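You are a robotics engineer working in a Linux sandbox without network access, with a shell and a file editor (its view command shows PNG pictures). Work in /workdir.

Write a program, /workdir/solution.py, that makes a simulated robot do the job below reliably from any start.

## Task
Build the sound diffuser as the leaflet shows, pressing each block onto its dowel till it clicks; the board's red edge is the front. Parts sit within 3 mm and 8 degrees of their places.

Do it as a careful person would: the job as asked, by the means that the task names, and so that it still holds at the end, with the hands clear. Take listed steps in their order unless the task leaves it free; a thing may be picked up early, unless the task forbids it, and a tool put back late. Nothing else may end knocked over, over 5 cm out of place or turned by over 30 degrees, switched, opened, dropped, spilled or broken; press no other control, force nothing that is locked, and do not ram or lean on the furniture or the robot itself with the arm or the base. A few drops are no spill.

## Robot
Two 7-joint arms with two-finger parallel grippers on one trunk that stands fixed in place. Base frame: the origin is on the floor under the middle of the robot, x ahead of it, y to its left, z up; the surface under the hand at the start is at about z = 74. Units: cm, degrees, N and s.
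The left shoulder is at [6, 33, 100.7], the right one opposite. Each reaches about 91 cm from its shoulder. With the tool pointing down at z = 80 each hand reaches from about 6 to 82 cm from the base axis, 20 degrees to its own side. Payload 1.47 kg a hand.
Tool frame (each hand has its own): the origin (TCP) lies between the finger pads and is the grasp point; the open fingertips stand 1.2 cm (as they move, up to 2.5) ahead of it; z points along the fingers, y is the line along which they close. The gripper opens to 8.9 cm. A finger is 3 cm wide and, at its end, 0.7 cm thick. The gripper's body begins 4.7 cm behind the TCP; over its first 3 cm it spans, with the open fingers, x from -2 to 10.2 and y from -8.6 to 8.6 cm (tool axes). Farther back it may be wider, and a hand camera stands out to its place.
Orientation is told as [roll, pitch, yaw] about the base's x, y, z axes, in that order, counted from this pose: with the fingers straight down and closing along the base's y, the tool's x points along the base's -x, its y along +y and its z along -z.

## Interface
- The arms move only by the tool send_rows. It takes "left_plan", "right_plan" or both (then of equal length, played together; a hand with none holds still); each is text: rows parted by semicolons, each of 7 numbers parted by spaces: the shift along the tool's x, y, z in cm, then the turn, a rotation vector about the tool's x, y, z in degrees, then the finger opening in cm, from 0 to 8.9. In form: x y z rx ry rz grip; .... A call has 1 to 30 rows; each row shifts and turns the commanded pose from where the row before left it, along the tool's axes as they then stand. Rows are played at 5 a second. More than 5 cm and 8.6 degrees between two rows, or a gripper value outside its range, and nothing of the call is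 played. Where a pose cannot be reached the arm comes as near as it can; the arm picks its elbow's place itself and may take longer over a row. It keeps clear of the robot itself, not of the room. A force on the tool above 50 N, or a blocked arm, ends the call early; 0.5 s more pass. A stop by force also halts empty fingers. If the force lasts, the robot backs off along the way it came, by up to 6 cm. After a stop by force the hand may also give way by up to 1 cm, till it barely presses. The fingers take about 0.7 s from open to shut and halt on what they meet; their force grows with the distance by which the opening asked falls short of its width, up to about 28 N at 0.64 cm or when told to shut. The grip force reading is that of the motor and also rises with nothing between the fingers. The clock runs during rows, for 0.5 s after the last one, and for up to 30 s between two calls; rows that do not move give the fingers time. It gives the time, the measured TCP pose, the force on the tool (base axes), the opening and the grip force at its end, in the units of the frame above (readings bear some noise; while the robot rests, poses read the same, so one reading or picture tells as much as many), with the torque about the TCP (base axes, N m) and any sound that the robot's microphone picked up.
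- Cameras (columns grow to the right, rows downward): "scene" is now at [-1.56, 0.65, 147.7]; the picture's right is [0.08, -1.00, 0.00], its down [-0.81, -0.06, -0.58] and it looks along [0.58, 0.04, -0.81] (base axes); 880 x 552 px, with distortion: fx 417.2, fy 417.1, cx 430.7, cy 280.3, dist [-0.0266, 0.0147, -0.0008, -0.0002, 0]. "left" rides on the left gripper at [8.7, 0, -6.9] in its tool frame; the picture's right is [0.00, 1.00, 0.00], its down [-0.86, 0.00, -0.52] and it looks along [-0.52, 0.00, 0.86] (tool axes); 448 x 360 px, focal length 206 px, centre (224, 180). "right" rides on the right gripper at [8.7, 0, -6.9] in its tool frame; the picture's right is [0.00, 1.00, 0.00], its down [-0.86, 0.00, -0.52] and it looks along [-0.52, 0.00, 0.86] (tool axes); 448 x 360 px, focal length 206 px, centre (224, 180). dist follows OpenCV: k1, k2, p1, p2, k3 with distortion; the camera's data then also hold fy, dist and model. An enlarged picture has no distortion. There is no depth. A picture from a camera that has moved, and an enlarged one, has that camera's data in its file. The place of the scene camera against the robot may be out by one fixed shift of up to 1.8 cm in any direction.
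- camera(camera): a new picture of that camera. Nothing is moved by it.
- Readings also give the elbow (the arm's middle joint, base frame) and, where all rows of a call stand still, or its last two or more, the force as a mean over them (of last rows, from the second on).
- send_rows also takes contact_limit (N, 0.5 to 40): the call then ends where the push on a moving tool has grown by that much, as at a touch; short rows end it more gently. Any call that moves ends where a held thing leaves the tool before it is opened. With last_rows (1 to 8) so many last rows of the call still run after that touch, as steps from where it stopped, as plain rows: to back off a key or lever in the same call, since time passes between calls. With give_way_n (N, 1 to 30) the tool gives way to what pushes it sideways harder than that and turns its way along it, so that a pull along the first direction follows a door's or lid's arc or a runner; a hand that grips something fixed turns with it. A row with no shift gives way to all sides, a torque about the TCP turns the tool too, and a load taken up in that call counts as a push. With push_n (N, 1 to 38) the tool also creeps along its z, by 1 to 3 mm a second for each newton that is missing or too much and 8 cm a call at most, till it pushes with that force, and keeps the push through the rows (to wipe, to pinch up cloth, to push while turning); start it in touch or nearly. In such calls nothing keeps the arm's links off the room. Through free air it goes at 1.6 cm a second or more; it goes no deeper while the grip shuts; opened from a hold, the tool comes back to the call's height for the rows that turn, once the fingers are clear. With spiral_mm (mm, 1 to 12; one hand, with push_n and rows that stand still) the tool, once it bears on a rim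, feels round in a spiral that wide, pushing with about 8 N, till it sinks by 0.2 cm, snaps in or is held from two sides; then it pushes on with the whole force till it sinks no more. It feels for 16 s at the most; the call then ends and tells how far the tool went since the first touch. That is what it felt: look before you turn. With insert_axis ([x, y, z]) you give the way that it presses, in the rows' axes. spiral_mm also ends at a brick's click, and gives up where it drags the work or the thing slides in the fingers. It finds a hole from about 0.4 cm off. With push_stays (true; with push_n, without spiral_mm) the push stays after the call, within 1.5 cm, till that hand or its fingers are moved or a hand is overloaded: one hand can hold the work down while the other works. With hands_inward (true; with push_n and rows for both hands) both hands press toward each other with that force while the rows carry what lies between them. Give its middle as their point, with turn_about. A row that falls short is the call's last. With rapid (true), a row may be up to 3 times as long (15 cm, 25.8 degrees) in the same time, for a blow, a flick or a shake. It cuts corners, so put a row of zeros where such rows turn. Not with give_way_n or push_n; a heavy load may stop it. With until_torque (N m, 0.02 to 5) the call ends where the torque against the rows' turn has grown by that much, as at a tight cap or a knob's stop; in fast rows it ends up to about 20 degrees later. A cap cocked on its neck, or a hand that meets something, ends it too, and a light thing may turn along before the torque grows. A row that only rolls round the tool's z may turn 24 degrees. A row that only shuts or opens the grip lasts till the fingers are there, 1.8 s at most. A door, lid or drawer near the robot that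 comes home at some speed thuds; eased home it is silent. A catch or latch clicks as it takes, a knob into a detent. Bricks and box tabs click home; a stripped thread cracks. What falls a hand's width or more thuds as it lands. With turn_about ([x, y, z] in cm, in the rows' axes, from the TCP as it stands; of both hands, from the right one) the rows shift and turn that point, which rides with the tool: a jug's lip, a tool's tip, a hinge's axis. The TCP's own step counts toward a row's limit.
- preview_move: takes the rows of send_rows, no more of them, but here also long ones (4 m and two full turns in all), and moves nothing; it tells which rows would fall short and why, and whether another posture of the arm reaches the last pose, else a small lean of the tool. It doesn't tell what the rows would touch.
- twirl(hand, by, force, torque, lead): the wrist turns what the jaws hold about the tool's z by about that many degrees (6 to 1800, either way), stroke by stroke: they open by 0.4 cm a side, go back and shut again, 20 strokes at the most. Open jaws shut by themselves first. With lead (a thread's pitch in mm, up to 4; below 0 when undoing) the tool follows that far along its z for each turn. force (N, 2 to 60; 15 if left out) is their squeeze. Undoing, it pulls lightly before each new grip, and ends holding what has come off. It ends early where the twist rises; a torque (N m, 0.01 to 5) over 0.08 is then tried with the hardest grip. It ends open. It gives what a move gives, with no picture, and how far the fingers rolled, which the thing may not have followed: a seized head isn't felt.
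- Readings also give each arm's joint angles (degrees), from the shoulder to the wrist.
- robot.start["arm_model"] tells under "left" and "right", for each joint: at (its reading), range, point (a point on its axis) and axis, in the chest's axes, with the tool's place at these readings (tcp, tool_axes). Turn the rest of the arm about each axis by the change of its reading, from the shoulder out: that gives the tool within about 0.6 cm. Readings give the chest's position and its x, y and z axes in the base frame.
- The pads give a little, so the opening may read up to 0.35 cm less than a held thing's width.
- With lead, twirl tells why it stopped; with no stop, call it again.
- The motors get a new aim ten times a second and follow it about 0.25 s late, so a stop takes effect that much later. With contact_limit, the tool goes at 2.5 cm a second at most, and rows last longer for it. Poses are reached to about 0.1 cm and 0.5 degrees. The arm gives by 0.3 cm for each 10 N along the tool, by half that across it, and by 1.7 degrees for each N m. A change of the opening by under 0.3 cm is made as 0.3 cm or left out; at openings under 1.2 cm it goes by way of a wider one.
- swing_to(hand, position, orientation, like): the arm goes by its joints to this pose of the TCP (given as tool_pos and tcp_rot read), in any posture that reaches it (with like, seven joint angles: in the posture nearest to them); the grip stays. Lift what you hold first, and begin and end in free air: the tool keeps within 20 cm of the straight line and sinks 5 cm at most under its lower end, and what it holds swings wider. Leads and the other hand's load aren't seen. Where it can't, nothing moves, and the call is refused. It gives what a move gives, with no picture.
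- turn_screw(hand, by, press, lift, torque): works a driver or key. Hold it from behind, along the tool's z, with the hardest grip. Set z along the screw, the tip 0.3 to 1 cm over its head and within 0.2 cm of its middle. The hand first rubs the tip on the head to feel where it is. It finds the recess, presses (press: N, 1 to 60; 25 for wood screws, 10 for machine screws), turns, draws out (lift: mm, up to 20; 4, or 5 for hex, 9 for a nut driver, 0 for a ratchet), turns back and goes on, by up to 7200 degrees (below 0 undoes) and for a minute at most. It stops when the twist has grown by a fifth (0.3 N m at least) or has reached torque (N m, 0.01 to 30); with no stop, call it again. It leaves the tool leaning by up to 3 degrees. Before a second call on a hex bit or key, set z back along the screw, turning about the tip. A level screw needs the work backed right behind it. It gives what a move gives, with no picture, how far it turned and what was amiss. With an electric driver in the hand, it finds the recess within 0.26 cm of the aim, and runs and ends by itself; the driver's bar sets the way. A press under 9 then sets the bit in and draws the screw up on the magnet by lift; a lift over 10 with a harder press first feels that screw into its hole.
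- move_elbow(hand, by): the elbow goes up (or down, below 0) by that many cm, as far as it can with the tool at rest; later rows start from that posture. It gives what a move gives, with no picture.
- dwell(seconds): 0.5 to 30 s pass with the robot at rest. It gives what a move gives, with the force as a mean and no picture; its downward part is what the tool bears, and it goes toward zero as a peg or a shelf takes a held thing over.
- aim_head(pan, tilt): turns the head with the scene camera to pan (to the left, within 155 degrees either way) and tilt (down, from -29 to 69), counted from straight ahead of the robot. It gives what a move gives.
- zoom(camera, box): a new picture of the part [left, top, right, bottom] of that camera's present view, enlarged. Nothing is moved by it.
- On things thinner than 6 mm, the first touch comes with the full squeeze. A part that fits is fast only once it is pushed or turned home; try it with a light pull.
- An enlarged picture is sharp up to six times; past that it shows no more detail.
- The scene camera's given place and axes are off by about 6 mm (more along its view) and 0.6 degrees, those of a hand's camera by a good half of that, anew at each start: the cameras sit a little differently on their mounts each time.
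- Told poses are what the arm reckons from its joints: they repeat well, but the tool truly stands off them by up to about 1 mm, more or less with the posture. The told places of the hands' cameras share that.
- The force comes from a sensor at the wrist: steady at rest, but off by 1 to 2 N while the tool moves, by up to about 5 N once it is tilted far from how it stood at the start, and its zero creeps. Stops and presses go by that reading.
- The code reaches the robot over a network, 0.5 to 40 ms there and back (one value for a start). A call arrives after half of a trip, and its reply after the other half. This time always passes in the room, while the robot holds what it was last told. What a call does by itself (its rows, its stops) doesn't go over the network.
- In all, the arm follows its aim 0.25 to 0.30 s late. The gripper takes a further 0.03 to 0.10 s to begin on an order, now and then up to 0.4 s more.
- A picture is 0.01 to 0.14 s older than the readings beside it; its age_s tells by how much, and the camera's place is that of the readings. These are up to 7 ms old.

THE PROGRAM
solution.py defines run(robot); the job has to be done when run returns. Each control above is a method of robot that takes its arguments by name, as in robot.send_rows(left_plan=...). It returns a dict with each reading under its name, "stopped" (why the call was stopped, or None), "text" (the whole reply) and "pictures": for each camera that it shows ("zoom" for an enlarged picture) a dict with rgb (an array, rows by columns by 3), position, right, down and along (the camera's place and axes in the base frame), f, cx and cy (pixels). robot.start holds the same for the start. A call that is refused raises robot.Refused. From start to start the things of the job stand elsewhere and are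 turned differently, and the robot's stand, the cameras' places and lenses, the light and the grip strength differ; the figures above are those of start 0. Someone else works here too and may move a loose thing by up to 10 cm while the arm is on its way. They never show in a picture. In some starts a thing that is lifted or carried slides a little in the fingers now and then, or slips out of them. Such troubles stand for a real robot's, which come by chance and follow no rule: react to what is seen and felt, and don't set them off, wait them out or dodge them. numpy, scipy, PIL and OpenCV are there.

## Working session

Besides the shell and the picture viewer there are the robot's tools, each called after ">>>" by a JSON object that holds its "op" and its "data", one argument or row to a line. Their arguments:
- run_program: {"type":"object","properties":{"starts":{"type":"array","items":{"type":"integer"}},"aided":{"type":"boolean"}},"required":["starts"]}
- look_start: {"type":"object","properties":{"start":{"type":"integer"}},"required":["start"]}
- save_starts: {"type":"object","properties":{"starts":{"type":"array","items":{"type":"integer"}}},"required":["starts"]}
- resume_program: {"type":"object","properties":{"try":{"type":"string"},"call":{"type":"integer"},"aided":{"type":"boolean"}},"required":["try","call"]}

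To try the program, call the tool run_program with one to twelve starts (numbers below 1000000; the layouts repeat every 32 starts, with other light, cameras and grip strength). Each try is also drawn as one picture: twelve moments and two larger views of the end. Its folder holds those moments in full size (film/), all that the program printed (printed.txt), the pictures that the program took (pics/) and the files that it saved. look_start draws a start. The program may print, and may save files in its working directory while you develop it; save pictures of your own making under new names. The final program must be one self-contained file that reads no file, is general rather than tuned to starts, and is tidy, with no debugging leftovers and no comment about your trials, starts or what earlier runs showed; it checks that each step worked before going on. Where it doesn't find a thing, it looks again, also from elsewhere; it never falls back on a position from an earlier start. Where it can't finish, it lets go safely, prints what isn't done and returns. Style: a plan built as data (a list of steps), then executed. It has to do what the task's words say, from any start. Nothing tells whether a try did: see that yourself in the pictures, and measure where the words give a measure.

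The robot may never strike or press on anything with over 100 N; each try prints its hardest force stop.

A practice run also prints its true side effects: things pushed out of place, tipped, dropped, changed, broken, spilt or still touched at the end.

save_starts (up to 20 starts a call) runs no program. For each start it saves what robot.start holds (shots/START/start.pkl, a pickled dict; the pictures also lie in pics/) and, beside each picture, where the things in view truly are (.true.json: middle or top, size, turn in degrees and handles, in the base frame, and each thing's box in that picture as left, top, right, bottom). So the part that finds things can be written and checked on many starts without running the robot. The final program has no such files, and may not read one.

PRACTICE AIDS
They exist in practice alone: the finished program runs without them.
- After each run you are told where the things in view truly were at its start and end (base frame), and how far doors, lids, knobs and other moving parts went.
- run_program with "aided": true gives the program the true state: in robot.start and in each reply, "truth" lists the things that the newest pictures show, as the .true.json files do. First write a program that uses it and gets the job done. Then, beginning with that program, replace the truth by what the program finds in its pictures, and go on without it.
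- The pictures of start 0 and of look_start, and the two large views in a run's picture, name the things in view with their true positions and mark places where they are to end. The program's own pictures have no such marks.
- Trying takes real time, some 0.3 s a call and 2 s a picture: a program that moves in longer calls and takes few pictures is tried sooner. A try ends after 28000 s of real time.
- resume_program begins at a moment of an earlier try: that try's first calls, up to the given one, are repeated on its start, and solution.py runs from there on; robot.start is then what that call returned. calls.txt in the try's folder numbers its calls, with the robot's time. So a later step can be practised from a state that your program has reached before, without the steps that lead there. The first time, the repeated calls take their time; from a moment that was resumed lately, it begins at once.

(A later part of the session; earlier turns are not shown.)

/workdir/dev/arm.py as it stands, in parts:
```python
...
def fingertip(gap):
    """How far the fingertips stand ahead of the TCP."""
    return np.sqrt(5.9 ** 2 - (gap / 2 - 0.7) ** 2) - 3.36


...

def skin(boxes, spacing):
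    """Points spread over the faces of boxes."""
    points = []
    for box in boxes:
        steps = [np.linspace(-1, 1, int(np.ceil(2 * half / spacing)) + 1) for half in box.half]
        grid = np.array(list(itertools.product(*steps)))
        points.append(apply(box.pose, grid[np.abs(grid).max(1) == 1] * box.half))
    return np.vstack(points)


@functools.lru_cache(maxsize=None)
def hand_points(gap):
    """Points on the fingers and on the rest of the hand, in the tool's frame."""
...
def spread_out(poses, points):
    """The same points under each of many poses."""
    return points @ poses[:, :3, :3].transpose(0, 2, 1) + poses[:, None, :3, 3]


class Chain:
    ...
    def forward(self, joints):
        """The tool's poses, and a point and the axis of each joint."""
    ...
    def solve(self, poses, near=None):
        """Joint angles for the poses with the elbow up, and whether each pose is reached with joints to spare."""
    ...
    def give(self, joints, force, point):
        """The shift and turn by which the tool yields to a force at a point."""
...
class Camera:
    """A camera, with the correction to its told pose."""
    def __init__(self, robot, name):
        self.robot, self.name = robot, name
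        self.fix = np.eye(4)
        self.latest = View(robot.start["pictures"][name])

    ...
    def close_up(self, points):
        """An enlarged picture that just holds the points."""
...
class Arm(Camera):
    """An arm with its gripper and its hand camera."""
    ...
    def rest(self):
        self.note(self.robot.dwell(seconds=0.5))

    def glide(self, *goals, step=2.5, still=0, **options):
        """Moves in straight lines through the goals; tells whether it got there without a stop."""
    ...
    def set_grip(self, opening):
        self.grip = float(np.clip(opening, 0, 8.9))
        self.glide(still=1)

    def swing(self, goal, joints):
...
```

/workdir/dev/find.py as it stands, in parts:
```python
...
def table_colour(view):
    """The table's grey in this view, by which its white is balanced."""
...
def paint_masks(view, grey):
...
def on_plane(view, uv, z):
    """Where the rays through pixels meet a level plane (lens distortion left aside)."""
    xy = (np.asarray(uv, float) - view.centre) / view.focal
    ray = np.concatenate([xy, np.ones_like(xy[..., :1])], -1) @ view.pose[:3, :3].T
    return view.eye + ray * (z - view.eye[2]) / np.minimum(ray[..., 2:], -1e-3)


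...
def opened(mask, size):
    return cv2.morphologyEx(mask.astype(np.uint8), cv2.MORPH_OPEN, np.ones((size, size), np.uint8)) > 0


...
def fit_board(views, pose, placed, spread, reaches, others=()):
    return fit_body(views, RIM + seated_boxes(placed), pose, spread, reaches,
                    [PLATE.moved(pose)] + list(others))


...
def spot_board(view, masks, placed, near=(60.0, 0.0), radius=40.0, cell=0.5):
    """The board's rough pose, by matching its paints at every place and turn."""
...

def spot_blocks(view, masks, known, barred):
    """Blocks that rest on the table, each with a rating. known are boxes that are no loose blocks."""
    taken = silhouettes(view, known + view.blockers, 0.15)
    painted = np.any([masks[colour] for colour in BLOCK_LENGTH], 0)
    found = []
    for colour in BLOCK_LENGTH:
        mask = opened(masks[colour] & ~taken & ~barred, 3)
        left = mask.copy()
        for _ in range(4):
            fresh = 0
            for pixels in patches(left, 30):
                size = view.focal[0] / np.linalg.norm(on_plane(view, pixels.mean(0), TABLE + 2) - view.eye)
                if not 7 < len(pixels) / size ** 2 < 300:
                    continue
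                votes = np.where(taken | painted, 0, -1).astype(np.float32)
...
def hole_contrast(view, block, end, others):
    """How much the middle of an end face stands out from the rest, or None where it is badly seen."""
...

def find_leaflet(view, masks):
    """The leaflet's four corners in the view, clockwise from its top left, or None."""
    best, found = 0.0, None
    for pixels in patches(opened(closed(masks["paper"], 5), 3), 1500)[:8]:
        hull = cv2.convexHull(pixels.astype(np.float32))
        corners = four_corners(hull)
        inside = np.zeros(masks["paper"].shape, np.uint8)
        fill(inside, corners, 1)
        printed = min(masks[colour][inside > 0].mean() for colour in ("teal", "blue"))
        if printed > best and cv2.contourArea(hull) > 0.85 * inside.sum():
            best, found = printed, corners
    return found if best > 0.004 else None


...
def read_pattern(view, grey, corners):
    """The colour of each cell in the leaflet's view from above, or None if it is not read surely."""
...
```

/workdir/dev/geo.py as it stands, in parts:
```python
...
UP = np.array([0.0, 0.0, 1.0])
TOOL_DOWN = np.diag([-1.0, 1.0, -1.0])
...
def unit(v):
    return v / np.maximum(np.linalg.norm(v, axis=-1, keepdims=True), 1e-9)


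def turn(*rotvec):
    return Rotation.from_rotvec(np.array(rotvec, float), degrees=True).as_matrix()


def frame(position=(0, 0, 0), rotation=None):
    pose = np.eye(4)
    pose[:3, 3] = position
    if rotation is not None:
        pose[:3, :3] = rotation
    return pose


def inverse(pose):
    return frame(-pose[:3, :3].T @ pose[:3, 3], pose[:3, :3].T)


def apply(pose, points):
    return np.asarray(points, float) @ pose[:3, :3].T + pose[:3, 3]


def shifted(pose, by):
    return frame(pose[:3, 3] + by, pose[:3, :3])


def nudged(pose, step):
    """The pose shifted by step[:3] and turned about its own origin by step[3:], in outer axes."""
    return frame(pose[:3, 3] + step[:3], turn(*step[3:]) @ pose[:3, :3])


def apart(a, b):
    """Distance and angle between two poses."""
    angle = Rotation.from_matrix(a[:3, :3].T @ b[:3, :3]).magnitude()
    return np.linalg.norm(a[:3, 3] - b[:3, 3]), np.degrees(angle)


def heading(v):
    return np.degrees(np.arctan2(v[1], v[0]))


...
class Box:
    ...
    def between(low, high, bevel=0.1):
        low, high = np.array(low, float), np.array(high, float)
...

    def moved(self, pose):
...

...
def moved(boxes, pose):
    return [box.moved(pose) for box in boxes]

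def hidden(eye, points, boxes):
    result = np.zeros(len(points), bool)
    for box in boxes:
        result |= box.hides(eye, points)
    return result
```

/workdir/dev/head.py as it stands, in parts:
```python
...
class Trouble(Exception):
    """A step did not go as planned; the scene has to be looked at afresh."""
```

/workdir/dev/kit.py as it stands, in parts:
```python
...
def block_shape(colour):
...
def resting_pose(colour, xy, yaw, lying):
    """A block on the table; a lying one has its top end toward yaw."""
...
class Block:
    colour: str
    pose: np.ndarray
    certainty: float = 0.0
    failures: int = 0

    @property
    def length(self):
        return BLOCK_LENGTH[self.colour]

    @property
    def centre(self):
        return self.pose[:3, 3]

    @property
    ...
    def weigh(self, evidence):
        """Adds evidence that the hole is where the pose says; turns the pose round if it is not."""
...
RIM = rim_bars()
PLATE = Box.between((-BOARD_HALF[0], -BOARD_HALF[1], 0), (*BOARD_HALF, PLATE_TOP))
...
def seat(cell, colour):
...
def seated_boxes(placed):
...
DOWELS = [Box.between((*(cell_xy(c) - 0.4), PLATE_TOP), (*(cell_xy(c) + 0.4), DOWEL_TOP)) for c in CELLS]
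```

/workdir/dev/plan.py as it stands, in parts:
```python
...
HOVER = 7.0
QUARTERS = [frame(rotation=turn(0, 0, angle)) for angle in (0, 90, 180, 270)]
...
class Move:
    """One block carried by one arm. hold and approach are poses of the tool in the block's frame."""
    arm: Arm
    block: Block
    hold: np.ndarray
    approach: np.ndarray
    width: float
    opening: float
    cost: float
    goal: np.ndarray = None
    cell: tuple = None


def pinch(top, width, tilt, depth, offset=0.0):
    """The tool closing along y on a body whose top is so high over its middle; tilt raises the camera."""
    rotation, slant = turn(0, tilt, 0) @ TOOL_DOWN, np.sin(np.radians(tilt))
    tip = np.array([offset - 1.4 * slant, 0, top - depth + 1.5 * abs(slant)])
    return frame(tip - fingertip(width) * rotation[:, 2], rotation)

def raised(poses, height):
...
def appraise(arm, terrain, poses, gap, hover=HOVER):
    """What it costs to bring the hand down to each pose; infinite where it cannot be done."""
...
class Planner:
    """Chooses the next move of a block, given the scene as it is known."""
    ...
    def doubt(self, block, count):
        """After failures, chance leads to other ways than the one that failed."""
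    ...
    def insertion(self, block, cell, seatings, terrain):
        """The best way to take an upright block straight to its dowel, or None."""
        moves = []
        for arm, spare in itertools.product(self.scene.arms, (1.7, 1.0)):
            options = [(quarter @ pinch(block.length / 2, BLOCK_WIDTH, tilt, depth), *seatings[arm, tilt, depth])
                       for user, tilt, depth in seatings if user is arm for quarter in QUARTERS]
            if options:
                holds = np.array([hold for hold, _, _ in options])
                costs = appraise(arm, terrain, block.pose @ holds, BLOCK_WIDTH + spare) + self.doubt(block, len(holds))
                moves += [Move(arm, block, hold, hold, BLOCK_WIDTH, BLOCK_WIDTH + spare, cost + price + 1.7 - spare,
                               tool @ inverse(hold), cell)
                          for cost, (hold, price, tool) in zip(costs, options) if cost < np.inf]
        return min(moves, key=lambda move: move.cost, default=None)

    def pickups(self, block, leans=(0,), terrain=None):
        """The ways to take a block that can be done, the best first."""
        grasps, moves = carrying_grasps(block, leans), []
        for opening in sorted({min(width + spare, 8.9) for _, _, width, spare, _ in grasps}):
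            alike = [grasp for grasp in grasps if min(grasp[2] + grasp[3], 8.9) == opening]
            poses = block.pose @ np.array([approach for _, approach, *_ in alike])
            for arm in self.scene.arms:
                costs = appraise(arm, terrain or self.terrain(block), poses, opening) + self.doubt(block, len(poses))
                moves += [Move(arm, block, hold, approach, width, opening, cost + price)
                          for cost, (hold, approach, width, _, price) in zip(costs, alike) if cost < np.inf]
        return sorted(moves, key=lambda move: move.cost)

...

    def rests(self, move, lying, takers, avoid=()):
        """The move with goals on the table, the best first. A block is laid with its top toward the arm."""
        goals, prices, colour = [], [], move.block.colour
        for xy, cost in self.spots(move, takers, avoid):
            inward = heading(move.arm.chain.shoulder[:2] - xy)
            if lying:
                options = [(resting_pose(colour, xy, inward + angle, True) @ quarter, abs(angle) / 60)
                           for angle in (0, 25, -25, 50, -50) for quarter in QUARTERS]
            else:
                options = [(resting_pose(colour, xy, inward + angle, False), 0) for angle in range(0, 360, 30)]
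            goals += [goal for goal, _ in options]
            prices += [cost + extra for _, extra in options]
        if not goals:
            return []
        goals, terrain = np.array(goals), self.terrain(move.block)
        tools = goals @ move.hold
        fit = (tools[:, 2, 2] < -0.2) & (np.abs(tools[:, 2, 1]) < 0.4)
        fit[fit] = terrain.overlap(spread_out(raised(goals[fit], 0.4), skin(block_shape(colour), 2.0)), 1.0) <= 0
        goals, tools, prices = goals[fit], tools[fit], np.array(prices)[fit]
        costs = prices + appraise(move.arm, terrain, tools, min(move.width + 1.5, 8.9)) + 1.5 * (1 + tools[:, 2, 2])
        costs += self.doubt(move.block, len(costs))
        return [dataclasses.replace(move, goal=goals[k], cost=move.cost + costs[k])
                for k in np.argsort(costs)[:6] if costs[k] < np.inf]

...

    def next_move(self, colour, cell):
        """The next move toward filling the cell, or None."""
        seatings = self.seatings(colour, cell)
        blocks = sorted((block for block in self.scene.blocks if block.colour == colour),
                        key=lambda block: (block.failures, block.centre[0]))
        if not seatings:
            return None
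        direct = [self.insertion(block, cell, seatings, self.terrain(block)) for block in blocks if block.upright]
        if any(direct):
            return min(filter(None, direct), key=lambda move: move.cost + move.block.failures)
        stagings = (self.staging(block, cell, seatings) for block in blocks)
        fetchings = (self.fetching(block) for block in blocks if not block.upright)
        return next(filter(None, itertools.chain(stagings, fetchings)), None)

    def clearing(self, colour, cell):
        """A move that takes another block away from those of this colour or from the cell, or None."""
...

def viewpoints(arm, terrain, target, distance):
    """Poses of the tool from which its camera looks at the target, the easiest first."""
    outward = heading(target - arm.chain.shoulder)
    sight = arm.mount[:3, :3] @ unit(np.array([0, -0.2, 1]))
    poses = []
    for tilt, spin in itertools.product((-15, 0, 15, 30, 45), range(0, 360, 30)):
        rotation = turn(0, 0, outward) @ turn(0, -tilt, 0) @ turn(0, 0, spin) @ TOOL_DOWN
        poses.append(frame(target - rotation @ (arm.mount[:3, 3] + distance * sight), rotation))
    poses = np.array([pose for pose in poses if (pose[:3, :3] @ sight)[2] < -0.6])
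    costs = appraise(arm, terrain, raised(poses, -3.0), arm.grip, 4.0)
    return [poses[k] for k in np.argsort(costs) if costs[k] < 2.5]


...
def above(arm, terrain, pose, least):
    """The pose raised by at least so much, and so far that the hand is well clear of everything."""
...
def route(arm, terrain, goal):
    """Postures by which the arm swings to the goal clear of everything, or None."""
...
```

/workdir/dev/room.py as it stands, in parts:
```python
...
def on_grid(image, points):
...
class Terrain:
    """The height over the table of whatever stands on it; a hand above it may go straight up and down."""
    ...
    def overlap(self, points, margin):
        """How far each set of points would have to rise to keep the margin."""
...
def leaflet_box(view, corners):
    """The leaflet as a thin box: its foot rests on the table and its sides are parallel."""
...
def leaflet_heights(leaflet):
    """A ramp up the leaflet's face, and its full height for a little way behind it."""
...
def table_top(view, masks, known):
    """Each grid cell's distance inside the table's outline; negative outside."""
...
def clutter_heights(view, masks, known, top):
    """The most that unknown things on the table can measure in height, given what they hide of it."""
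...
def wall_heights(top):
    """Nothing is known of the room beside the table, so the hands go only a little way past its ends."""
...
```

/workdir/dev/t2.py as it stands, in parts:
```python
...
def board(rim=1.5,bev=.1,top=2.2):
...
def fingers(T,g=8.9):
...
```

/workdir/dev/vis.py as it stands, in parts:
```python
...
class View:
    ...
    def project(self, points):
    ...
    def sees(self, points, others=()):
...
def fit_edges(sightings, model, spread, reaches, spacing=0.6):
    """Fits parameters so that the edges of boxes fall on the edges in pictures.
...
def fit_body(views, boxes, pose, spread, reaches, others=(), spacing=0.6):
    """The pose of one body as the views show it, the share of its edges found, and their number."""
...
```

```bash
cd /workdir && python - <<'E'
s=open('dev/plan.py').read()
a=s.index("    def rests(self");b=s.index("    def next_move")
s=s[:a]+'''    def rests(self, move, lying, takers, avoid):
        """The move with goals on the table: the best one for each way that the block may be turned."""
        colour, spots = move.block.colour, self.spots(move, takers, avoid)
        if not spots:
            return []
        turns = np.array([resting_pose(colour, (0, 0), yaw, lying) @ quarter
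                          for yaw in range(0, 360, 30) for quarter in QUARTERS[:4 if lying else 1]])
        upward = (turns @ move.hold)[:, 2]
        turns = turns[(upward[:, 2] < -0.2) & (np.abs(upward[:, 1]) < 0.4)]
        if not len(turns):
            return []
        goals = np.concatenate([frame((*xy, 0)) @ turns for xy, _ in spots])
        tools, terrain = goals @ move.hold, self.terrain(move.block)
        costs = appraise(move.arm, terrain, tools, min(move.width + 1.5, 8.9)) + 2 * (1 + tools[:, 2, 2])
        costs += np.repeat([cost for _, cost in spots], len(turns)) + self.doubt(move.block, len(costs))
        costs[terrain.overlap(spread_out(raised(goals, 0.4), skin(block_shape(colour), 2.0)), 1.0) > 0] = np.inf
        best = costs.reshape(len(spots), -1).argmin(0) * len(turns) + np.arange(len(turns))
        return [dataclasses.replace(move, goal=goals[k], cost=move.cost + costs[k]) for k in best if costs[k] < np.inf]

    def relocations(self, block, lying, takers=None, avoid=(), leans=(0,)):
        """Moves that leave the block standing or lying at a handy place, the best first."""
        moves, tried, fruitful = [], [], 0
        for pickup in self.pickups(block, leans):
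            if fruitful < 4 and not any(pickup.arm is arm and np.allclose(pickup.hold, hold) for arm, hold in tried):
                tried.append((pickup.arm, pickup.hold))
                if lying or pickup.can_stand:
                    found = self.rests(pickup, lying, takers or [pickup.arm], avoid)
                    moves += found
                    fruitful += bool(found)
        return sorted(moves, key=lambda move: move.cost)

    def staging(self, block, cell, seatings):
        """The best way to stand a block where it can be taken to its dowel, or None."""
        takers = list(dict.fromkeys(arm for arm, _, _ in seatings))
        return with_sequel(self.relocations(block, False, takers),
                           lambda later: self.insertion(later, cell, seatings, self.terrain(block)))

    def fetching(self, block, avoid=()):
        """A move that stands the block at a free and handy place, or lays it so that it can be stood; or None."""
        def standing(later):
            self.terrains[later] = self.terrain(block)
            return next(iter(self.relocations(later, False)), None)

        move = next(iter(self.relocations(block, False, avoid=avoid)), None)
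        for leans in ((0,), (12, -12, 22, -22)):
            move = move or with_sequel(self.relocations(block, True, avoid=avoid, leans=leans), standing)
        return move

'''+s[b:]
s=s.replace('''def viewpoints(''','''def with_sequel(moves, sequel):
    """Of the first few moves after which the work can go on, the cheapest with its sequel; or None."""
    rated = []
    for move in moves[:24]:
        following = len(rated) < 4 and sequel(Block(move.block.colour, move.goal))
        if following:
            rated.append((move.cost + following.cost, move))
    return min(rated, key=lambda pair: pair[0])[1] if rated else None


def viewpoints(''')
s=s.replace('''    cell: tuple = None

''','''    cell: tuple = None

    @property
    def can_stand(self):
        """Whether the hand stays above the table when the block stands on its hole."""
        return self.hold[2, 2] < -0.2 and abs(self.hold[2, 1]) < 0.4

''')
s=s.replace("def pickups(self, block, leans=(0,), terrain=None):","def pickups(self, block, leans=(0,)):").replace("terrain or self.terrain(block)","self.terrain(block)")
open('dev/plan.py','w').write(s)
E
(python dev/t8.py 4 7 > v/o1.txt & python dev/t8.py 6 3 > v/o2.txt; wait); cat v/o1.txt v/o2.txt | sed 's/c:.I0\/0 |//g'
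```

```text
4 16s o:rS-30/60 rI0/0 |o:rS-15/75 rI0/0 |o:rS-15/75 lI0/0 |o:rL0/0 rS60/-30 rI0/0 |t:rS-15/75 rI0/0 |t:lS-30/60 lI12/12 |t:lS-30/60 lI12/12 |t:lS-30/60 rI-12/-12 |t:lS-15/75 lI0/0 |b:rS-15/75 rI12/12 |b:rS-30/60 rI0/0 |b:rS45/-45 rI0/0 |b:rS60/-30 rI0/0 |b:rS-15/75 rI0/0 
7 18s c:lI24/24 |c:lI12/12 |o:rS-30/60 rI0/0 |o:lS-30/60 rI0/0 |o:rS-30/60 rI0/0 |o:rS-15/75 rI0/0 |t:lS-30/60 lI24/24 |t:rS-30/60 rI0/0 |t:lS-30/60 lI12/12 |t:lS-30/60 lI0/0 |t:lS-15/75 rI0/0 |b:rS-30/60 rI0/0 |b:rS-30/60 rI0/0 |b:rS60/-30 rI0/0 |b:rL26/15 rS45/-45 rI0/0 |b:rL0/0 rS45/-45 rI0/0 
6 16s c:rI24/24 |c:rI24/24 |c:lI-12/-12 |c:lI24/24 |c:lI12/12 |o:lS60/-30 rI24/24 |o:rS60/-30 rI-35/-35 |o:rS-15/75 rI0/0 |o:rL15/15 rS60/-30 rI0/0 |t:lS-30/60 rI24/24 |t:rS45/-45 rI24/24 |t:lS45/-45 lI45/45 |t:lS-30/60 lI-24/-24 |t:lS60/-30 lI0/0 |b:rS-30/60 rI35/35 |b:rS60/-30 rI35/35 |b:rS30/-60 rI12/12 |b:rS60/-30 rI12/12 |b:rS60/-30 rI0/0 
3 17s c:lI12/12 |c:lI12/12 |o:rS60/-30 rI24/24 |o:rS-15/75 lI0/0 |o:rS-30/60 lI0/0 |o:rS-30/60 rI0/0 |t:rS45/-45 rI24/24 |t:lS-30/60 lI12/12 |t:lS45/-45 lI0/0 |t:lL12/0 lS-30/60 lI0/0 |t:lL15/15 lS-30/60 lI0/0 |b:rS-30/60 lI24/24 |b:lS-30/60 rI12/12 |b:lS45/-45 lI12/12 |b:rS-15/75 rI-12/-12 |b:rL-26/-15 rS60/-30 lI0/0 
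```

```bash
cd /workdir && python - <<'E'
s=open('dev/find.py').read()
s=s.replace("def spot_blocks(view, masks, known, barred):","def spot_blocks(view, masks, known, colours=tuple(BLOCK_LENGTH)):")
s=s.replace('''    for colour in BLOCK_LENGTH:
        mask = opened(masks[colour] & ~taken & ~barred, 3)''','''    for colour in colours:
        mask = opened(masks[colour] & ~taken, 3)''')
s=s.replace('''def find_leaflet(''','''def judge_hole(view, block, others, weight):
    """Adds what the view tells of which end of the block has the hole."""
    for end in (1, -1):
        contrast = hole_contrast(view, block, end, others)
        if contrast is not None:
            log(f"   hole {block.colour} end {end} contrast {contrast:.1f} w {weight}")  #D
            block.weigh(-end * weight * (2 if contrast > 2.8 else -1 if contrast < 1.7 else 0))
            return


def paint_cover(view, masks, block, others):
    """The share of the block that the view can show, and the share of that which has the block's paint."""
    box = block.boxes()[0]
    points = skin([Box(box.pose, box.half - 0.4)], 1.0)
    seen = view.sees(points, others)
    if not seen.any():
        return 0.0, 0.0
    column, row = np.round(view.project(points[seen])).astype(int).T
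    return seen.mean(), masks[block.colour][row, column].mean()


def find_leaflet(''')
open('dev/find.py','w').write(s)
s=open('dev/arm.py').read()
a=s.index("def skin(");b=s.index("@functools.lru_cache(maxsize=None)\ndef hand_points")
skin=s[a:b];s=s[:a]+s[b:]
s=s.replace("        self.fix = np.eye(4)\n","        self.fix, self.grey = np.eye(4), None\n")
open('dev/arm.py','w').write(s)
s=open('dev/geo.py').read()
s=s.replace("def hidden(",skin+'''def surroundings(boxes, margin):
    return np.vstack([Box(box.pose, box.half + margin).corners() for box in boxes])


def hidden(''')
open('dev/geo.py','w').write(s)
E
cat > dev/scene.py <<'E'
# ---------------------------------------------------------------- what is known of the scene

HEAD_AIMS = ((0, 54), (0, 44), (22, 54), (-22, 54), (0, 64))
TABLE_HALVES = [Box.between((27, low, TABLE), (90, high, TABLE + 4)) for low, high in ((-8, 68), (-68, 8))]


def levelled(pose):
    return frame((*pose[:2, 3], TABLE), turn(0, 0, heading(pose[:3, 0])))


class Scene:
    """The board, the blocks and whatever else is on the table, as last seen."""

    def __init__(self, robot):
        self.robot = robot
        self.head = Camera(robot, "scene")
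        self.arms = [Arm(robot, side) for side in ("left", "right")]
        self.chance = np.random.default_rng(0)
        self.board, self.leaflet, self.top = None, None, None
        self.pattern, self.placed, self.blocks = {}, {}, []
        self.fixtures = self.clutter = np.zeros(GRID_SHAPE, np.float32)

    def board_boxes(self, placed=None):
        if self.board is None:
            return []
        return moved([PLATE] + RIM + seated_boxes(placed or self.placed), self.board)

    def loose_boxes(self, without=None):
        return [box for block in self.blocks if block is not without for box in block.boxes()]

    def boxes(self, without=None):
        return self.board_boxes() + self.loose_boxes(without) + [self.leaflet] * bool(self.leaflet)

    def terrain(self, without=None, caution=1.0, foreseen=None):
        """foreseen stands in for the placed blocks; with less caution, unknown things count as lower."""
        dowels = [] if self.board is None else moved(DOWELS, self.board)
        return Terrain(np.maximum(self.fixtures, caution * self.clutter),
                       self.board_boxes(foreseen) + dowels + self.loose_boxes(without))

    def wanted(self, colour):
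        """How many blocks of the colour are still to be placed."""
        return sum(self.pattern[cell] == colour for cell in self.pattern if cell not in self.placed)

    def missing(self, colour):
        return self.wanted(colour) - sum(block.colour == colour for block in self.blocks)

    def overview(self):
        view = self.head.whole()
        self.head.grey = table_colour(view)
        return view, paint_masks(view, self.head.grey)

    def find_board(self, known=None):
        """Finds the board with the head's camera, and from it how that camera sits.

        known is the board's pose as the hands' cameras have measured it.
        """
        view, masks = self.overview()
        rough = spot_board(view, masks, self.placed)
        view = self.head.close_up(surroundings([PLATE.moved(rough)], 3))
        seen, share, _ = fit_board([view], rough, self.placed, (2, 2, 2, 1, 1, 4), (1.5, 1, 0.6, 0.4, 0.25, 0.15, 0.15))
        if share < 0.5:
            raise Trouble("the board is not to be seen")
        true = levelled(seen if known is None else known)
        if apart(true, seen)[0] > 3.5 or apart(true, seen)[1] > 3:
            raise Trouble("the cameras do not agree on the board's place")
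        self.head.fix = inverse(view.told) @ true @ inverse(seen) @ view.pose
        self.board = true
        log(f"board {true[:3, 3]} share {share:.2f} headfix {self.head.fix[:3, 3]} {apart(self.head.fix, frame())[1]:.2f}")  #D

    def read_leaflet(self):
        view, masks = self.overview()
        corners = find_leaflet(view, masks)
        if corners is not None:
            view = self.head.close_up(on_plane(view, corners + 0.25 * (corners - corners.mean(0)), TABLE))
            corners = find_leaflet(view, paint_masks(view, self.head.grey))
        pattern = corners is not None and read_pattern(view, self.head.grey, corners)
        if not pattern:
            raise Trouble("the leaflet cannot be read")
        self.pattern, self.leaflet = pattern, leaflet_box(view, corners)
        log("pattern", " ".join("".join(pattern.get((i, j), ".")[0] for i in range(5)) for j in (3, 2, 1, 0)), self.leaflet.pose[:3, 3], self.leaflet.half * 2)  #D

    def survey(self):
        """Brings everything up to date with the head's camera."""
        whole, masks = self.overview()
        views = [self.head.close_up(half.corners()) for half in TABLE_HALVES]
        self.track_board(views, whole, masks)
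        self.track_blocks(self.head, views)
        if self.top is None:
            self.top = table_top(whole, masks, self.boxes())
        self.fixtures = np.maximum(leaflet_heights(self.leaflet), wall_heights(self.top))
        self.clutter = clutter_heights(whole, masks, self.boxes(), self.top)
        log_scene(self)  #D

    def track_board(self, views, whole, masks):
        for search in (False, True):
            start = spot_board(whole, masks, self.placed) if search else self.board
            pose, share, _ = fit_board(views, start, self.placed, (1, 1, 0, 0, 0, 4), (1, 0.6, 0.35, 0.2), self.loose_boxes())
            log(f"  track board share {share:.2f} moved {np.round(apart(pose, self.board), 2)}")  #D
            if share > (0.45 if search else 0.6):
                distance, angle = apart(pose, self.board)
                self.board = pose if distance > 0.4 or angle > 1.5 else self.board
                return
        raise Trouble("the board is not to be seen")

    def track_blocks(self, camera, views):
        """Keeps the blocks that are still in place or out of sight, and adds those that are new."""
        masks = [paint_masks(view, camera.grey) for view in views]
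        kept, unseen = [], []
        for block in self.blocks:
            others = self.boxes(block)
            shown, painted, k = max((*paint_cover(view, masks[k], block, others), k) for k, view in enumerate(views))
            if shown < 0.3:
                unseen.append(block)
            elif painted > 0.7:
                pose, share, _ = fit_body([views[k]], block_shape(block.colour), block.pose, (0.6, 0.6, 0, 0, 0, 6),
                                          (0.8, 0.4, 0.25), others)
                block.pose = pose if share > 0.6 and shown > 0.6 else block.pose
                kept.append(block)
        self.blocks = kept
        found = [pair for view, mask in zip(views, masks) for pair in spot_blocks(view, mask, self.boxes())]
        fresh = []
        for _, block in sorted(found, key=lambda pair: -pair[0]):
            on_table = self.top is None or on_grid(self.top, block.centre) > -8
            if on_table and self.has_place_for(block):
                self.blocks.append(block)
                fresh.append(block)
        for block in unseen:
            if self.has_place_for(block):
                self.blocks.append(block)
        self.fresh = fresh

    def has_place_for(self, block):
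        return self.missing(block.colour) > 0 and all(box.distance(block.centre) > 1 for box in self.loose_boxes())

    def examine(self, camera, block, weight):
        """Takes a close look at how a block rests and where its hole is."""
        view, others = camera.close_up(surroundings(block.boxes(), 2)), self.boxes(block)
        if not block.certainty:
            found = spot_blocks(view, paint_masks(view, camera.grey), others, [block.colour])
            near = [other for _, other in found if np.linalg.norm(other.centre - block.centre) < 2.5]
            block.pose = near[0].pose if near else block.pose
        judge_hole(view, block, others, weight)


E
cat > dev/act.py <<'E'
# ---------------------------------------------------------------- actions

def rise(arm, terrain):
    """Lifts the hand straight up until it is clear of everything."""
    goal = above(arm, terrain, arm.aim, 0)
    if goal[2, 3] > arm.aim[2, 3] + 0.05:
        arm.glide(raised(arm.aim, min(goal[2, 3] - arm.aim[2, 3] + 0.3, 16)))


def travel(arm, terrain, goal):
    rise(arm, terrain)
    postures = route(arm, terrain, goal)
    if postures is None:
        raise Trouble(f"the {arm.name} arm has no free way")
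    for posture in postures[:-1]:
        arm.swing(arm.chain.forward(posture[None])[0][0], posture)
    arm.swing(goal, postures[-1])


def park(scene, arms=None):
    """Takes the hands up and aside, out of the head's view of the table."""
    for arm in arms or scene.arms:
        side = np.sign(arm.chain.shoulder[1])
        goal = frame(arm.chain.shoulder + (26, 18 * side, 10), turn(0, 0, 180 + 35 * side) @ TOOL_DOWN)
        if apart(arm.pose, goal)[0] > 1:
            travel(arm, scene.terrain(caution=0.7), goal)


def sight_board(scene, arm, views, reaches):
    """Measures the board in a hand's pictures; the first one is whole, in case it must be searched."""
    others = scene.loose_boxes() + (moved(block_shape(arm.held.block.colour), arm.held.block.pose) if arm.held else [])
    for search in (False, True):
        start = scene.board
        if search:
            start = spot_board(views[0], paint_masks(views[0], arm.grey), scene.placed, scene.board[:2, 3], 14)
        pose, share, count = fit_board(views, start, scene.placed, (1, 1, 0.1, 0.1, 0.1, 3), reaches, others)
        log(f"  sight board share {share:.2f} n {count} moved {(inverse(scene.board) @ pose)[:3, 3]} {apart(pose, scene.board)[1]:.2f}")  #D
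        if share > 0.55 and count > 40:
            return pose
    raise Trouble("the hand's camera does not find the board")


def calibrate(scene, arm):
    """Finds how the hand's camera sits, from views of the board taken from several sides."""
    park(scene, [other for other in scene.arms if other is not arm])
    terrain = scene.terrain()
    options = viewpoints(arm, terrain, scene.board[:3, 3] + 2 * UP, 25)
    chosen = options[:1]
    while 0 < len(chosen) < 5:
        chosen.append(max(options, key=lambda pose: min(apart(pose, other)[1] for other in chosen)))
    if not chosen:
        raise Trouble(f"the {arm.name} hand has no view of the board")
    arm.fix, views = np.eye(4), []
    for pose in sorted(chosen, key=lambda pose: arm.chain.solve(pose[None])[0][0, 6]):
        travel(arm, terrain, pose)
        arm.rest()
        if not views:
            view = arm.whole()
            arm.grey = table_colour(view)
            start = spot_board(view, paint_masks(view, arm.grey), scene.placed, scene.board[:2, 3], 14)
            start = fit_board([view], start, scene.placed, (1, 1, 1, 0, 0, 4), (1.2, 0.7, 0.4, 0.25))[0]
        views.append(arm.close_up(surroundings([PLATE.moved(start)], 1.5)))

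    def model(x):
        return [(view.told @ nudged(frame(), x[:6]), nudged(start, x[6:])) for view in views]

    sightings = [(view, RIM + seated_boxes(scene.placed), [PLATE.moved(start)] + scene.loose_boxes()) for view in views]
    x, share, _ = fit_edges(sightings, model, (0.4, 0.4, 0.4, 0.4, 0.4, 0.4, 1, 1, 1, 0.1, 0.1, 3),
                            (1.2, 0.9, 0.6, 0.4, 0.25, 0.15, 0.12))
    log(f"calib {arm.name} {x[:6]} board {nudged(start, x[6:])[:3, 3]} yaw {heading(nudged(start, x[6:])[:3, 0]):.2f} share {share:.2f}")  #D
    if share < 0.6:
        raise Trouble(f"the {arm.name} hand's views of the board do not agree")
    arm.fix = nudged(frame(), x[:6])
    park(scene, [arm])
    scene.find_board(nudged(start, x[6:]))
    scene.read_leaflet()
    scene.blocks, scene.top = [], None
    scene.survey()


def take(scene, move):
    """Looks at the block from close by, grips it and lifts it."""
    arm, block = move.arm, move.block
    park(scene, [other for other in scene.arms if other is not arm])
    terrain = scene.terrain(caution=move.caution)
    arm.set_grip(move.opening)
    travel(arm, terrain, above(arm, terrain, block.pose @ move.approach, HOVER))
    view, others, planned = arm.close_up(surroundings(block.boxes(), 2.5)), scene.boxes(block), block.pose
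    pose, share, count = fit_body([view], block_shape(block.colour), block.pose, (1, 1, 0.1, 0.3, 0.3, 8),
                                  (1.0, 0.6, 0.35, 0.2, 0.12), others)
    log(f"  sight block share {share:.2f} n {count} moved {pose[:3, 3] - block.centre} {apart(pose, block.pose)[1]:.1f}")  #D
    if share < 0.55 or count < 15:
        scene.blocks.remove(block)
        raise Trouble(f"the {block.colour} block is not where it was")
    block.pose = pose
    judge_hole(view, block, others, 3)
    if apart(block.pose, planned)[1] > 20:
        raise Trouble(f"the {block.colour} block's hole is at its other end")
    goal = block.pose @ move.approach
    arm.glide(raised(goal, arm.aim[2, 3] - goal[2, 3]))
    if not arm.glide(goal, step=0.5, contact_limit=5) and apart(arm.pose, goal)[0] > 0.4:
        raise Trouble(f"the fingers met something on the way to the {block.colour} block")
    arm.set_grip(0)
    if not -0.5 < arm.gap - move.width < 1.3:
        raise Trouble(f"the fingers missed the {block.colour} block")
    scene.blocks.remove(block)
    arm.held = move
    arm.glide(raised(arm.aim, 3), step=1.0)
    check_grip(arm)


def check_grip(arm):
    if abs(arm.gap - arm.held.width) > 0.5:
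        raise Trouble(f"the {arm.held.block.colour} block is not square between the fingers")


def sight_hold(arm, views):
    """Measures how the block sits between the fingers."""
    move = arm.held
    check_grip(arm)
    shape, expected = block_shape(move.block.colour), inverse(move.hold)
    best = (0, 0, None)
    slides = [(0, 0, 0)] + list(itertools.product((0, -0.9, 0.9), (0, 0.9, -0.9), (0, -14, 14)))[1:]
    for across, along, angle in slides:
        start = nudged(expected, np.array([across, 0, along, 0, angle, 0]))

        def model(x, start=start):
            return [(view.pose, arm.pose @ nudged(start, x)) for view in views]

        x, share, count = fit_edges([(view, shape, ()) for view in views], model, (0.4, 0.1, 0.4, 0.5, 5, 0.5),
                                    (0.6, 0.35, 0.2, 0.12, 0.1), 0.35)
        if share * count > best[0] * best[1]:
            best = (share, count, nudged(start, x))
        if share > 0.7 and count > 20:
            break
    share, count, found = best
    if share < 0.45:
        raise Trouble(f"the {move.block.colour} block cannot be made out in the hand")
    log(f"  sight hold share {share:.2f} n {count} moved {found[:3, 3] - expected[:3, 3]} {Rotation.from_matrix(found[:3, :3] @ expected[:3, :3].T).as_rotvec(degrees=True)}")  #D
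    move.hold, move.block.pose = inverse(found), arm.pose @ found


def hold_view(arm):
    return arm.close_up(surroundings(moved(block_shape(arm.held.block.colour), arm.pose @ inverse(arm.held.hold)), 1.5))


def let_go(arm, spare):
    arm.set_grip(arm.held.width + spare)
    arm.held = None


def set_down(scene, move):
    """Carries the block to its place on the table and lets go once the table bears it."""
    arm, terrain = move.arm, scene.terrain(caution=move.caution)
    travel(arm, terrain, above(arm, terrain, move.goal @ move.hold, 2.5))
    sight_hold(arm, [hold_view(arm)])
    goal = move.goal @ move.hold
    if appraise(arm, terrain, goal[None], move.width + 1, 2.5)[0] == np.inf:
        raise Trouble(f"the {move.block.colour} block has shifted in the fingers")
    arm.glide(raised(goal, arm.aim[2, 3] - goal[2, 3]))
    if arm.glide(raised(goal, 0.5), step=0.5, contact_limit=5):
        arm.glide(raised(goal, -0.5), step=0.12, contact_limit=2.5)
    check_grip(arm)
    log(f"  set down at {arm.pose[:3, 3] - goal[:3, 3]} F {arm.force}")  #D
    if arm.pose[2, 3] > goal[2, 3] + 0.5:
        raise Trouble("something is in the way on the table")
    let_go(arm, 1.5)
    move.block.pose = move.goal
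    scene.blocks.append(move.block)
    rise(arm, scene.terrain(caution=move.caution))


def bearing(arm, pose, force, point):
    """The pose to command so that the tool stays at this pose while it presses straight down at the point."""
    return nudged(pose, -arm.chain.give(arm.joints, force * UP, point))


def coax(arm, seated, foot):
    """Circles under a light push until the block slips past the edge that it stands on."""
    height = arm.pose[2, 3] - seated[2, 3]
    middle = raised(seated, height)
    for radius in (0.06, 0.12, 0.19, 0.27):
        ring = [shifted(middle, turn(0, 0, angle) @ (radius, 0, 0)) for angle in range(0, 360, 45)]
        arm.glide(*(bearing(arm, pose, 4.5, foot + height * UP) for pose in ring + [middle]))
        log(f"   coax r {radius} at {arm.pose[:3, 3] - seated[:3, 3]} F {arm.force}")  #D
        if arm.pose[2, 3] < middle[2, 3] - 0.18:
            return True
    return False


def lower_onto_dowel(arm, seated, foot, entry):
    """Lowers the block between its neighbours and over the dowel; tells whether it reached the board."""
    dowel = DOWEL_TOP - PLATE_TOP
    heights = np.concatenate([np.arange(entry + 0.3, entry - 0.5, -0.15), np.arange(entry - 0.6, dowel + 0.3, -0.45),
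                              np.arange(min(dowel + 0.2, entry - 0.6), -0.35, -0.15)])
    for _ in range(6):
        below = heights[heights < arm.aim[2, 3] - seated[2, 3]]
        arm.glide(*(raised(seated, height) for height in below), contact_limit=3.5)
        check_grip(arm)
        log(f"   lowered to {arm.pose[:3, 3] - seated[:3, 3]} entry {entry:.1f} F {arm.force} T {arm.torque} {str(arm.stopped)[:50]}")  #D
        if arm.pose[2, 3] < seated[2, 3] + 0.25:
            return True
        if not coax(arm, seated, foot):
            return False
        seated = shifted(seated, (arm.pose[:3, 3] - seated[:3, 3]) * (1, 1, 0))
    return False


def push(arm, point, forces):
    """Presses straight down at the point, harder and harder, until it clicks; then eases off."""
    clicks, contact = arm.clicks, arm.pose
    for force in forces:
        contact = raised(contact, min(arm.pose[2, 3] - contact[2, 3], 0))
        arrived = arm.glide(bearing(arm, contact, force, point), step=0.4, still=1)
        log(f"   push {force} at {arm.pose[:3, 3] - contact[:3, 3]} z {arm.pose[2, 3]:.2f} F {arm.force} clicks {arm.clicks - clicks}")  #D
        if arm.clicks > clicks or not arrived:
            break
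    arm.glide(raised(contact, min(arm.pose[2, 3] - contact[2, 3], 0) + 0.05), step=0.8)


def insert(scene, move):
    """Sets the block on its dowel and presses it until it clicks."""
    arm, block, cell = move.arm, move.block, move.cell
    place, terrain, clicks = inverse(scene.board) @ move.goal, scene.terrain(caution=move.caution), arm.clicks
    entry = max([DOWEL_TOP - PLATE_TOP] + [BLOCK_LENGTH[colour] for other, colour in scene.placed.items()
                                           if np.abs(np.subtract(other, cell)).max() == 1])
    travel(arm, terrain, above(arm, terrain, move.goal @ move.hold, entry + 2))
    for _ in range(3):
        for _ in range(3):
            expected, before = scene.board @ place @ move.hold, scene.board
            arm.rest()
            views = [arm.whole(), hold_view(arm)]
            sight_hold(arm, views[1:])
            scene.board = sight_board(scene, arm, views, (0.6, 0.35, 0.2, 0.12))
            seated = scene.board @ place @ move.hold
            if apart(seated, expected)[0] > 0.5 or apart(seated, expected)[1] > 3:
                if apart(scene.board, before)[0] > 2 or appraise(arm, scene.terrain(caution=0.4), seated[None], BLOCK_WIDTH + 1, entry)[0] == np.inf:
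                    raise Trouble("the board or the block in the fingers has shifted too far")
            distance, angle = apart(raised(seated, entry + 0.4), arm.pose)
            arm.glide(raised(seated, max(arm.aim[2, 3] - seated[2, 3], entry + 0.4)))
            arm.glide(raised(seated, entry + 0.4), step=0.5, contact_limit=5)
            if distance < 0.3 and angle < 1.5:
                break
        foot = apply(scene.board @ place, (0, 0, -block.length / 2))
        if lower_onto_dowel(arm, seated, foot, entry):
            break
        arm.glide(raised(arm.pose, seated[2, 3] + entry + 1.0 - arm.pose[2, 3]), step=0.8)
    else:
        raise Trouble(f"the {block.colour} block does not go onto its dowel")
    push(arm, foot, (6, 10))
    block.pose = arm.pose @ inverse(move.hold)
    let_go(arm, 1.0)
    if arm.clicks == clicks:
        scene.blocks.append(block)
        press(scene, arm, block)
        scene.blocks.remove(block)
    scene.placed[cell] = block.colour
    rise(arm, scene.terrain(caution=move.caution))


def press(scene, arm, block):
    """Presses a block home with the shut fingertips."""
    top, clicks = apply(block.pose, (0, 0, block.length / 2)), arm.clicks
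    rotation = arm.aim[:3, :3]
    slant = rotation[2, 0]
    tip = np.array([-1.5 * np.clip(slant / 0.06, -1, 1), 0, fingertip(0)])
    contact = frame(top - rotation @ tip, rotation)
    arm.glide(raised(arm.aim, contact[2, 3] + 1.0 - arm.aim[2, 3]), step=1.5)
    arm.set_grip(0)
    arm.glide(raised(contact, 0.6))
    arm.glide(raised(contact, -0.6), step=0.15, contact_limit=3)
    log(f"   tips at {arm.pose[:3, 3] - contact[:3, 3]}")  #D
    push(arm, top, range(12, 47, 4))
    if arm.clicks == clicks:
        raise Trouble(f"the {block.colour} block does not click")


def put_aside(scene, arm):
    """Rids the hand of what it holds, on a free part of the table."""
    move = arm.held
    rise(arm, scene.terrain(caution=0.7))
    if arm.gap > 2:
        move.width = min((BLOCK_WIDTH, move.block.length), key=lambda width: abs(width - arm.gap))
        sight_hold(arm, [hold_view(arm)])
        planner = Planner(scene, 0.7)
        moves = planner.rests(move, False, [arm], ()) or planner.rests(move, True, [arm], ())
        if not moves:
            raise Trouble(f"there is no place to put the {move.block.colour} block")
        arm.held = min(moves, key=lambda option: option.cost)
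        set_down(scene, arm.held)
    arm.held = None


def recover(scene):
    """Frees the hands, takes them aside and looks at the scene afresh."""
    for arm in scene.arms:
        if arm.held:
            put_aside(scene, arm)
        elif 2 < arm.gap and arm.grip < arm.gap - 0.5:
            arm.set_grip(arm.gap + 1)
    park(scene)


def look_round(scene):
    park(scene)
    scene.survey()
    for block in scene.blocks:
        if not block.examined:
            scene.examine(scene.head, block, 1)
            block.examined = True


def inspect_hole(scene, block):
    """Shows one end of a block to a hand's camera."""
    terrain = scene.terrain()
    for arm in sorted(scene.arms, key=lambda arm: np.linalg.norm(arm.chain.shoulder - block.centre)):
        for pose in viewpoints(arm, terrain, block.centre, 24):
            if abs(unit((pose @ arm.mount)[:3, 3] - block.centre) @ block.pose[:3, 2]) > 0.55:
                park(scene, [other for other in scene.arms if other is not arm])
                travel(arm, terrain, pose)
                scene.examine(arm, block, 3)
                return


def carry_out(scene, move):
    log_move(move)  #D
    try:
        for action in (take, insert if move.cell else set_down):
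            action(scene, move)
    except Trouble:
        move.block.failures += 1
        raise


def fill_cell(scene, colour, cell):
    checkpoint(scene)  #D
    look_round(scene)
    for block in scene.blocks:
        if block.colour == colour and not block.certainty:
            inspect_hole(scene, block)
    for _ in range(6):
        move = None
        for caution in (1.0, 0.4):
            move = move or Planner(scene, caution).next_move(colour, cell)
        move = move or Planner(scene, 0.4).clearing(colour, cell)
        if not move:
            raise Trouble(f"no {colour} block can be brought to its dowel")
        carry_out(scene, move)
        if cell in scene.placed:
            return
    raise Trouble(f"no {colour} block has reached its dowel")


def first_look(scene):
    park(scene)
    scene.find_board()
    scene.read_leaflet()
    scene.survey()


# ---------------------------------------------------------------- the plan

@dataclass
class Step:
    words: str
    action: object
    arguments: tuple = ()
    attempts: int = 4


def preparation(scene):
    return [Step("find the board and read the leaflet", first_look),
            *(Step(f"calibrate the {arm.name} hand's camera", calibrate, (arm,)) for arm in scene.arms)]


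def assembly(scene):
    """The leaflet's order is from the shortest blocks to the tallest; of each kind the farthest goes first."""
    steps = []
    for colour in BLOCK_LENGTH:
        cells = [cell for cell in scene.pattern if scene.pattern[cell] == colour and cell not in scene.placed]
        for cell in sorted(cells, key=lambda cell: -(scene.board @ seat(cell, colour))[0, 3]):
            steps.append(Step(f"press a {colour} block on in column {cell[0] + 1}, row {cell[1] + 1} from the front",
                              fill_cell, (colour, cell), 7))
    return steps + [Step("take the hands clear", park)]


def execute(scene, steps):
    """Does the steps in their order, and gives back those that are left undone."""
    for index, step in enumerate(steps):
        log(f"== {step.words}")  #D
        for attempt in range(step.attempts):
            try:
                if attempt:
                    recover(scene)
                step.action(scene, *step.arguments)
                break
            except Trouble as trouble:
                print(f"Trouble with '{step.words}': {trouble}.")
        else:
            return steps[index:]
    return []


def run(robot):
    scene = Scene(robot)
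    restore(scene)  #D
    undone = scene.pattern and [] if scene.pattern else execute(scene, preparation(scene))
    undone = undone or execute(scene, assembly(scene))
    for step in undone:
        print(f"Not done: {step.words}.")
    finish(scene)  #D
E
python - <<'E'
s=open('/workdir/dev/kit.py').read()
s=s.replace("    failures: int = 0\n","    failures: int = 0\n    examined: bool = False\n")
open('/workdir/dev/kit.py','w').write(s)
s=open('/workdir/dev/scene.py').read()
s=s.replace("        fresh = []\n","").replace("                fresh.append(block)\n","").replace("        self.fresh = fresh\n","")
open('/workdir/dev/scene.py','w').write(s)
s=open('/workdir/dev/plan.py').read()
s=s.replace("    cell: tuple = None\n","    cell: tuple = None\n    caution: float = 1.0\n")
s=s.replace("tool @ inverse(hold), cell)","tool @ inverse(hold), cell, self.caution)")
s=s.replace("return [dataclasses.replace(move, goal=goals[k], cost=move.cost + costs[k]) for k in best if costs[k] < np.inf]","""return [dataclasses.replace(move, goal=goals[k], cell=None, cost=move.cost + costs[k], caution=self.caution)
                for k in best if costs[k] < np.inf]""")
open('/workdir/dev/plan.py','w').write(s)
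E
cat > dev/dbg.py <<'E'
import base64, pickle, time, zlib
np.set_printoptions(precision=2, suppress=True, linewidth=170)
DBG = dict(t=0.0, calls=0, t0=time.time(), lines=[], pics=0)
LIMIT = 99
STATE = None


def log(*a):
    DBG["lines"].append("%6.1f #%d " % (DBG["t"], DBG["calls"]) + " ".join(str(x) for x in a))
    with open("log.txt", "a") as f:
        f.write(DBG["lines"][-1] + "\n")


def note_reply(arm, reply):
    DBG["t"] = reply["time"]
    extra = [l for l in reply["text"].splitlines() if l.startswith("heard") or "leave" in l or "left the" in l]
    if extra or (reply["stopped"] and "force on the tool changed" not in reply["stopped"]):
        log("   !!", extra, reply["stopped"])


def tilt_of(p):
    return np.degrees(np.arccos(min(1, -p[2, 2]))) * np.sign(p[2, 0] + 1e-6)


def log_move(m):
    log("MOVE %s %s %s from %s to %s tilt %.0f/%.0f cost %.1f open %.1f cert %s" % (m.arm.name, m.block.colour, "insert" if m.cell else "stand" if m.goal[2, 2] > .9 else "lay",
        m.block.centre, m.goal[:3, 3], tilt_of(m.block.pose @ m.approach), tilt_of(m.goal @ m.hold), m.cost, m.opening, m.block.certainty))


def log_scene(s):
    log("  survey", {c[0]: sum(b.colour == c for b in s.blocks) for c in BLOCK_LENGTH}, "missing", [c for c in BLOCK_LENGTH if s.missing(c)])


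class Done(BaseException):
    pass


def state_of(s):
    return dict(board=s.board, leaflet=(s.leaflet.pose, s.leaflet.half), pattern=s.pattern, placed=dict(s.placed), top=s.top.astype(np.float16),
                blocks=[(b.colour, b.pose, b.certainty, b.failures, b.examined) for b in s.blocks], calls=DBG["calls"],
                cams=[(c.fix, c.grey) for c in [s.head] + s.arms], clutter=s.clutter.astype(np.float16))


def checkpoint(s):
    log("checkpoint", len(s.placed))
    with open("ck%d.bin" % DBG["calls"], "wb") as f:
        f.write(zlib.compress(pickle.dumps(state_of(s))))
    if len(s.placed) >= LIMIT:
        raise Done


class Spy:
    def __init__(self, robot):
        self.robot, self.start, self.Refused = robot, robot.start, robot.Refused

    def __getattr__(self, name):
        def call(**k):
            DBG["calls"] += 1
            r = getattr(self.robot, name)(**k)
            for n, p in (r.get("pictures") or {}).items():
                with open("cams.pkl", "ab") as f:
                    pickle.dump((DBG["calls"], n, k.get("camera"), {a: b for a, b in p.items() if a != "rgb"}, {a: b for a, b in r.items() if a not in ("pictures", "text")}), f)
            return r
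        return call


def restore(s):
    if STATE:
        d = pickle.loads(zlib.decompress(base64.b64decode(STATE)))
        s.board, s.leaflet, s.pattern, s.placed, s.top = d["board"], Box(*d["leaflet"]), d["pattern"], d["placed"], d["top"].astype(np.float32)
        s.blocks = [Block(*b) for b in d["blocks"]]
        s.clutter = d["clutter"].astype(np.float32)
        s.fixtures = np.maximum(leaflet_heights(s.leaflet), wall_heights(s.top))
        for c, (fix, grey) in zip([s.head] + s.arms, d["cams"]):
            c.fix, c.grey = fix, grey
        DBG["calls"] = d["calls"]


def finish(s):
    print("placed", len(s.placed), "sim %.0f real %.0f" % (DBG["t"], time.time() - DBG["t0"]))


E
cat > dev/build.py <<'E'
"""build.py [final] [limit=N] [state=path] [out=path]"""
import sys,base64,re
opt=dict(a.split('=') if '=' in a else (a,1) for a in sys.argv[1:])
parts=['head','geo','vis','kit','find','arm','room','plan','scene','act']
txt={p:open(f'/workdir/dev/{p}.py').read() for p in parts}
if 'final' in opt:
    s=''.join(txt.values())
    s='\n'.join(l for l in s.split('\n') if not l.endswith('#D'))
else:
    d=open('/workdir/dev/dbg.py').read().replace('LIMIT = 99','LIMIT = %s'%opt.get('limit',99))
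    if 'state' in opt: d=d.replace('STATE = None','STATE = %r'%base64.b64encode(open(opt['state'],'rb').read()).decode())
    s=txt['head']+d+''.join(txt[p] for p in parts[1:])
    s+='''

real_run = run


def run(robot):
    if STATE:
        pics = {n: robot.camera(camera=n)["pictures"][n] for n in ("scene", "left", "right")}
        robot.start["pictures"] = pics
    try:
        real_run(Spy(robot))
    except Done:
        print("limit reached", DBG["t"], time.time() - DBG["t0"])
'''
open(opt.get('out','/workdir/solution.py'),'w').write(s)
compile(s,'solution.py','exec')
E
python dev/build.py limit=3 && python -c "
import pickle,numpy as np
for s in range(32):
    d=pickle.load(open(f'shots/{s}/start.pkl','rb'));print(s,d['left_tool_pos'],d['right_tool_pos'],d['head pan, tilt'],d['chest position']) if s%4==0 or min(d['left_tool_pos'][2],d['right_tool_pos'][2])<99 else 0
"
```

```text
0 [42.56, 18.14, 103.68] [49.56, -30.61, 101.72] [4.3, 54.4] [0.0, 0.01, 100.71]
4 [44.17, 13.71, 103.73] [38.87, -25.13, 109.03] [-0.8, 54.3] [-0.0, -0.0, 100.71]
8 [44.95, 11.02, 102.98] [42.02, -19.3, 103.06] [0.1, 53.1] [-0.01, 0.0, 100.71]
12 [43.13, 16.78, 102.74] [40.49, -22.47, 103.91] [-8.4, 54.3] [0.0, -0.0, 100.69]
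15 [42.37, 18.48, 108.37] [60.76, -26.69, 98.27] [4.8, 52.6] [0.01, -0.0, 100.68]
16 [42.17, 19.0, 107.77] [44.19, -13.73, 101.68] [5.3, 54.3] [0.0, 0.0, 100.69]
20 [39.95, 23.45, 107.17] [44.79, -11.81, 99.36] [-0.8, 53.1] [-0.0, 0.01, 100.69]
21 [47.09, 25.19, 98.9] [44.83, -11.22, 103.88] [1.2, 54.3] [0.0, 0.01, 100.71]
24 [46.71, 25.94, 102.55] [44.48, -13.03, 99.07] [10.7, 54.8] [-0.0, 0.0, 100.7]
28 [46.86, 25.64, 98.14] [44.19, -13.82, 98.09] [6.4, 53.1] [0.0, 0.01, 100.7]
```

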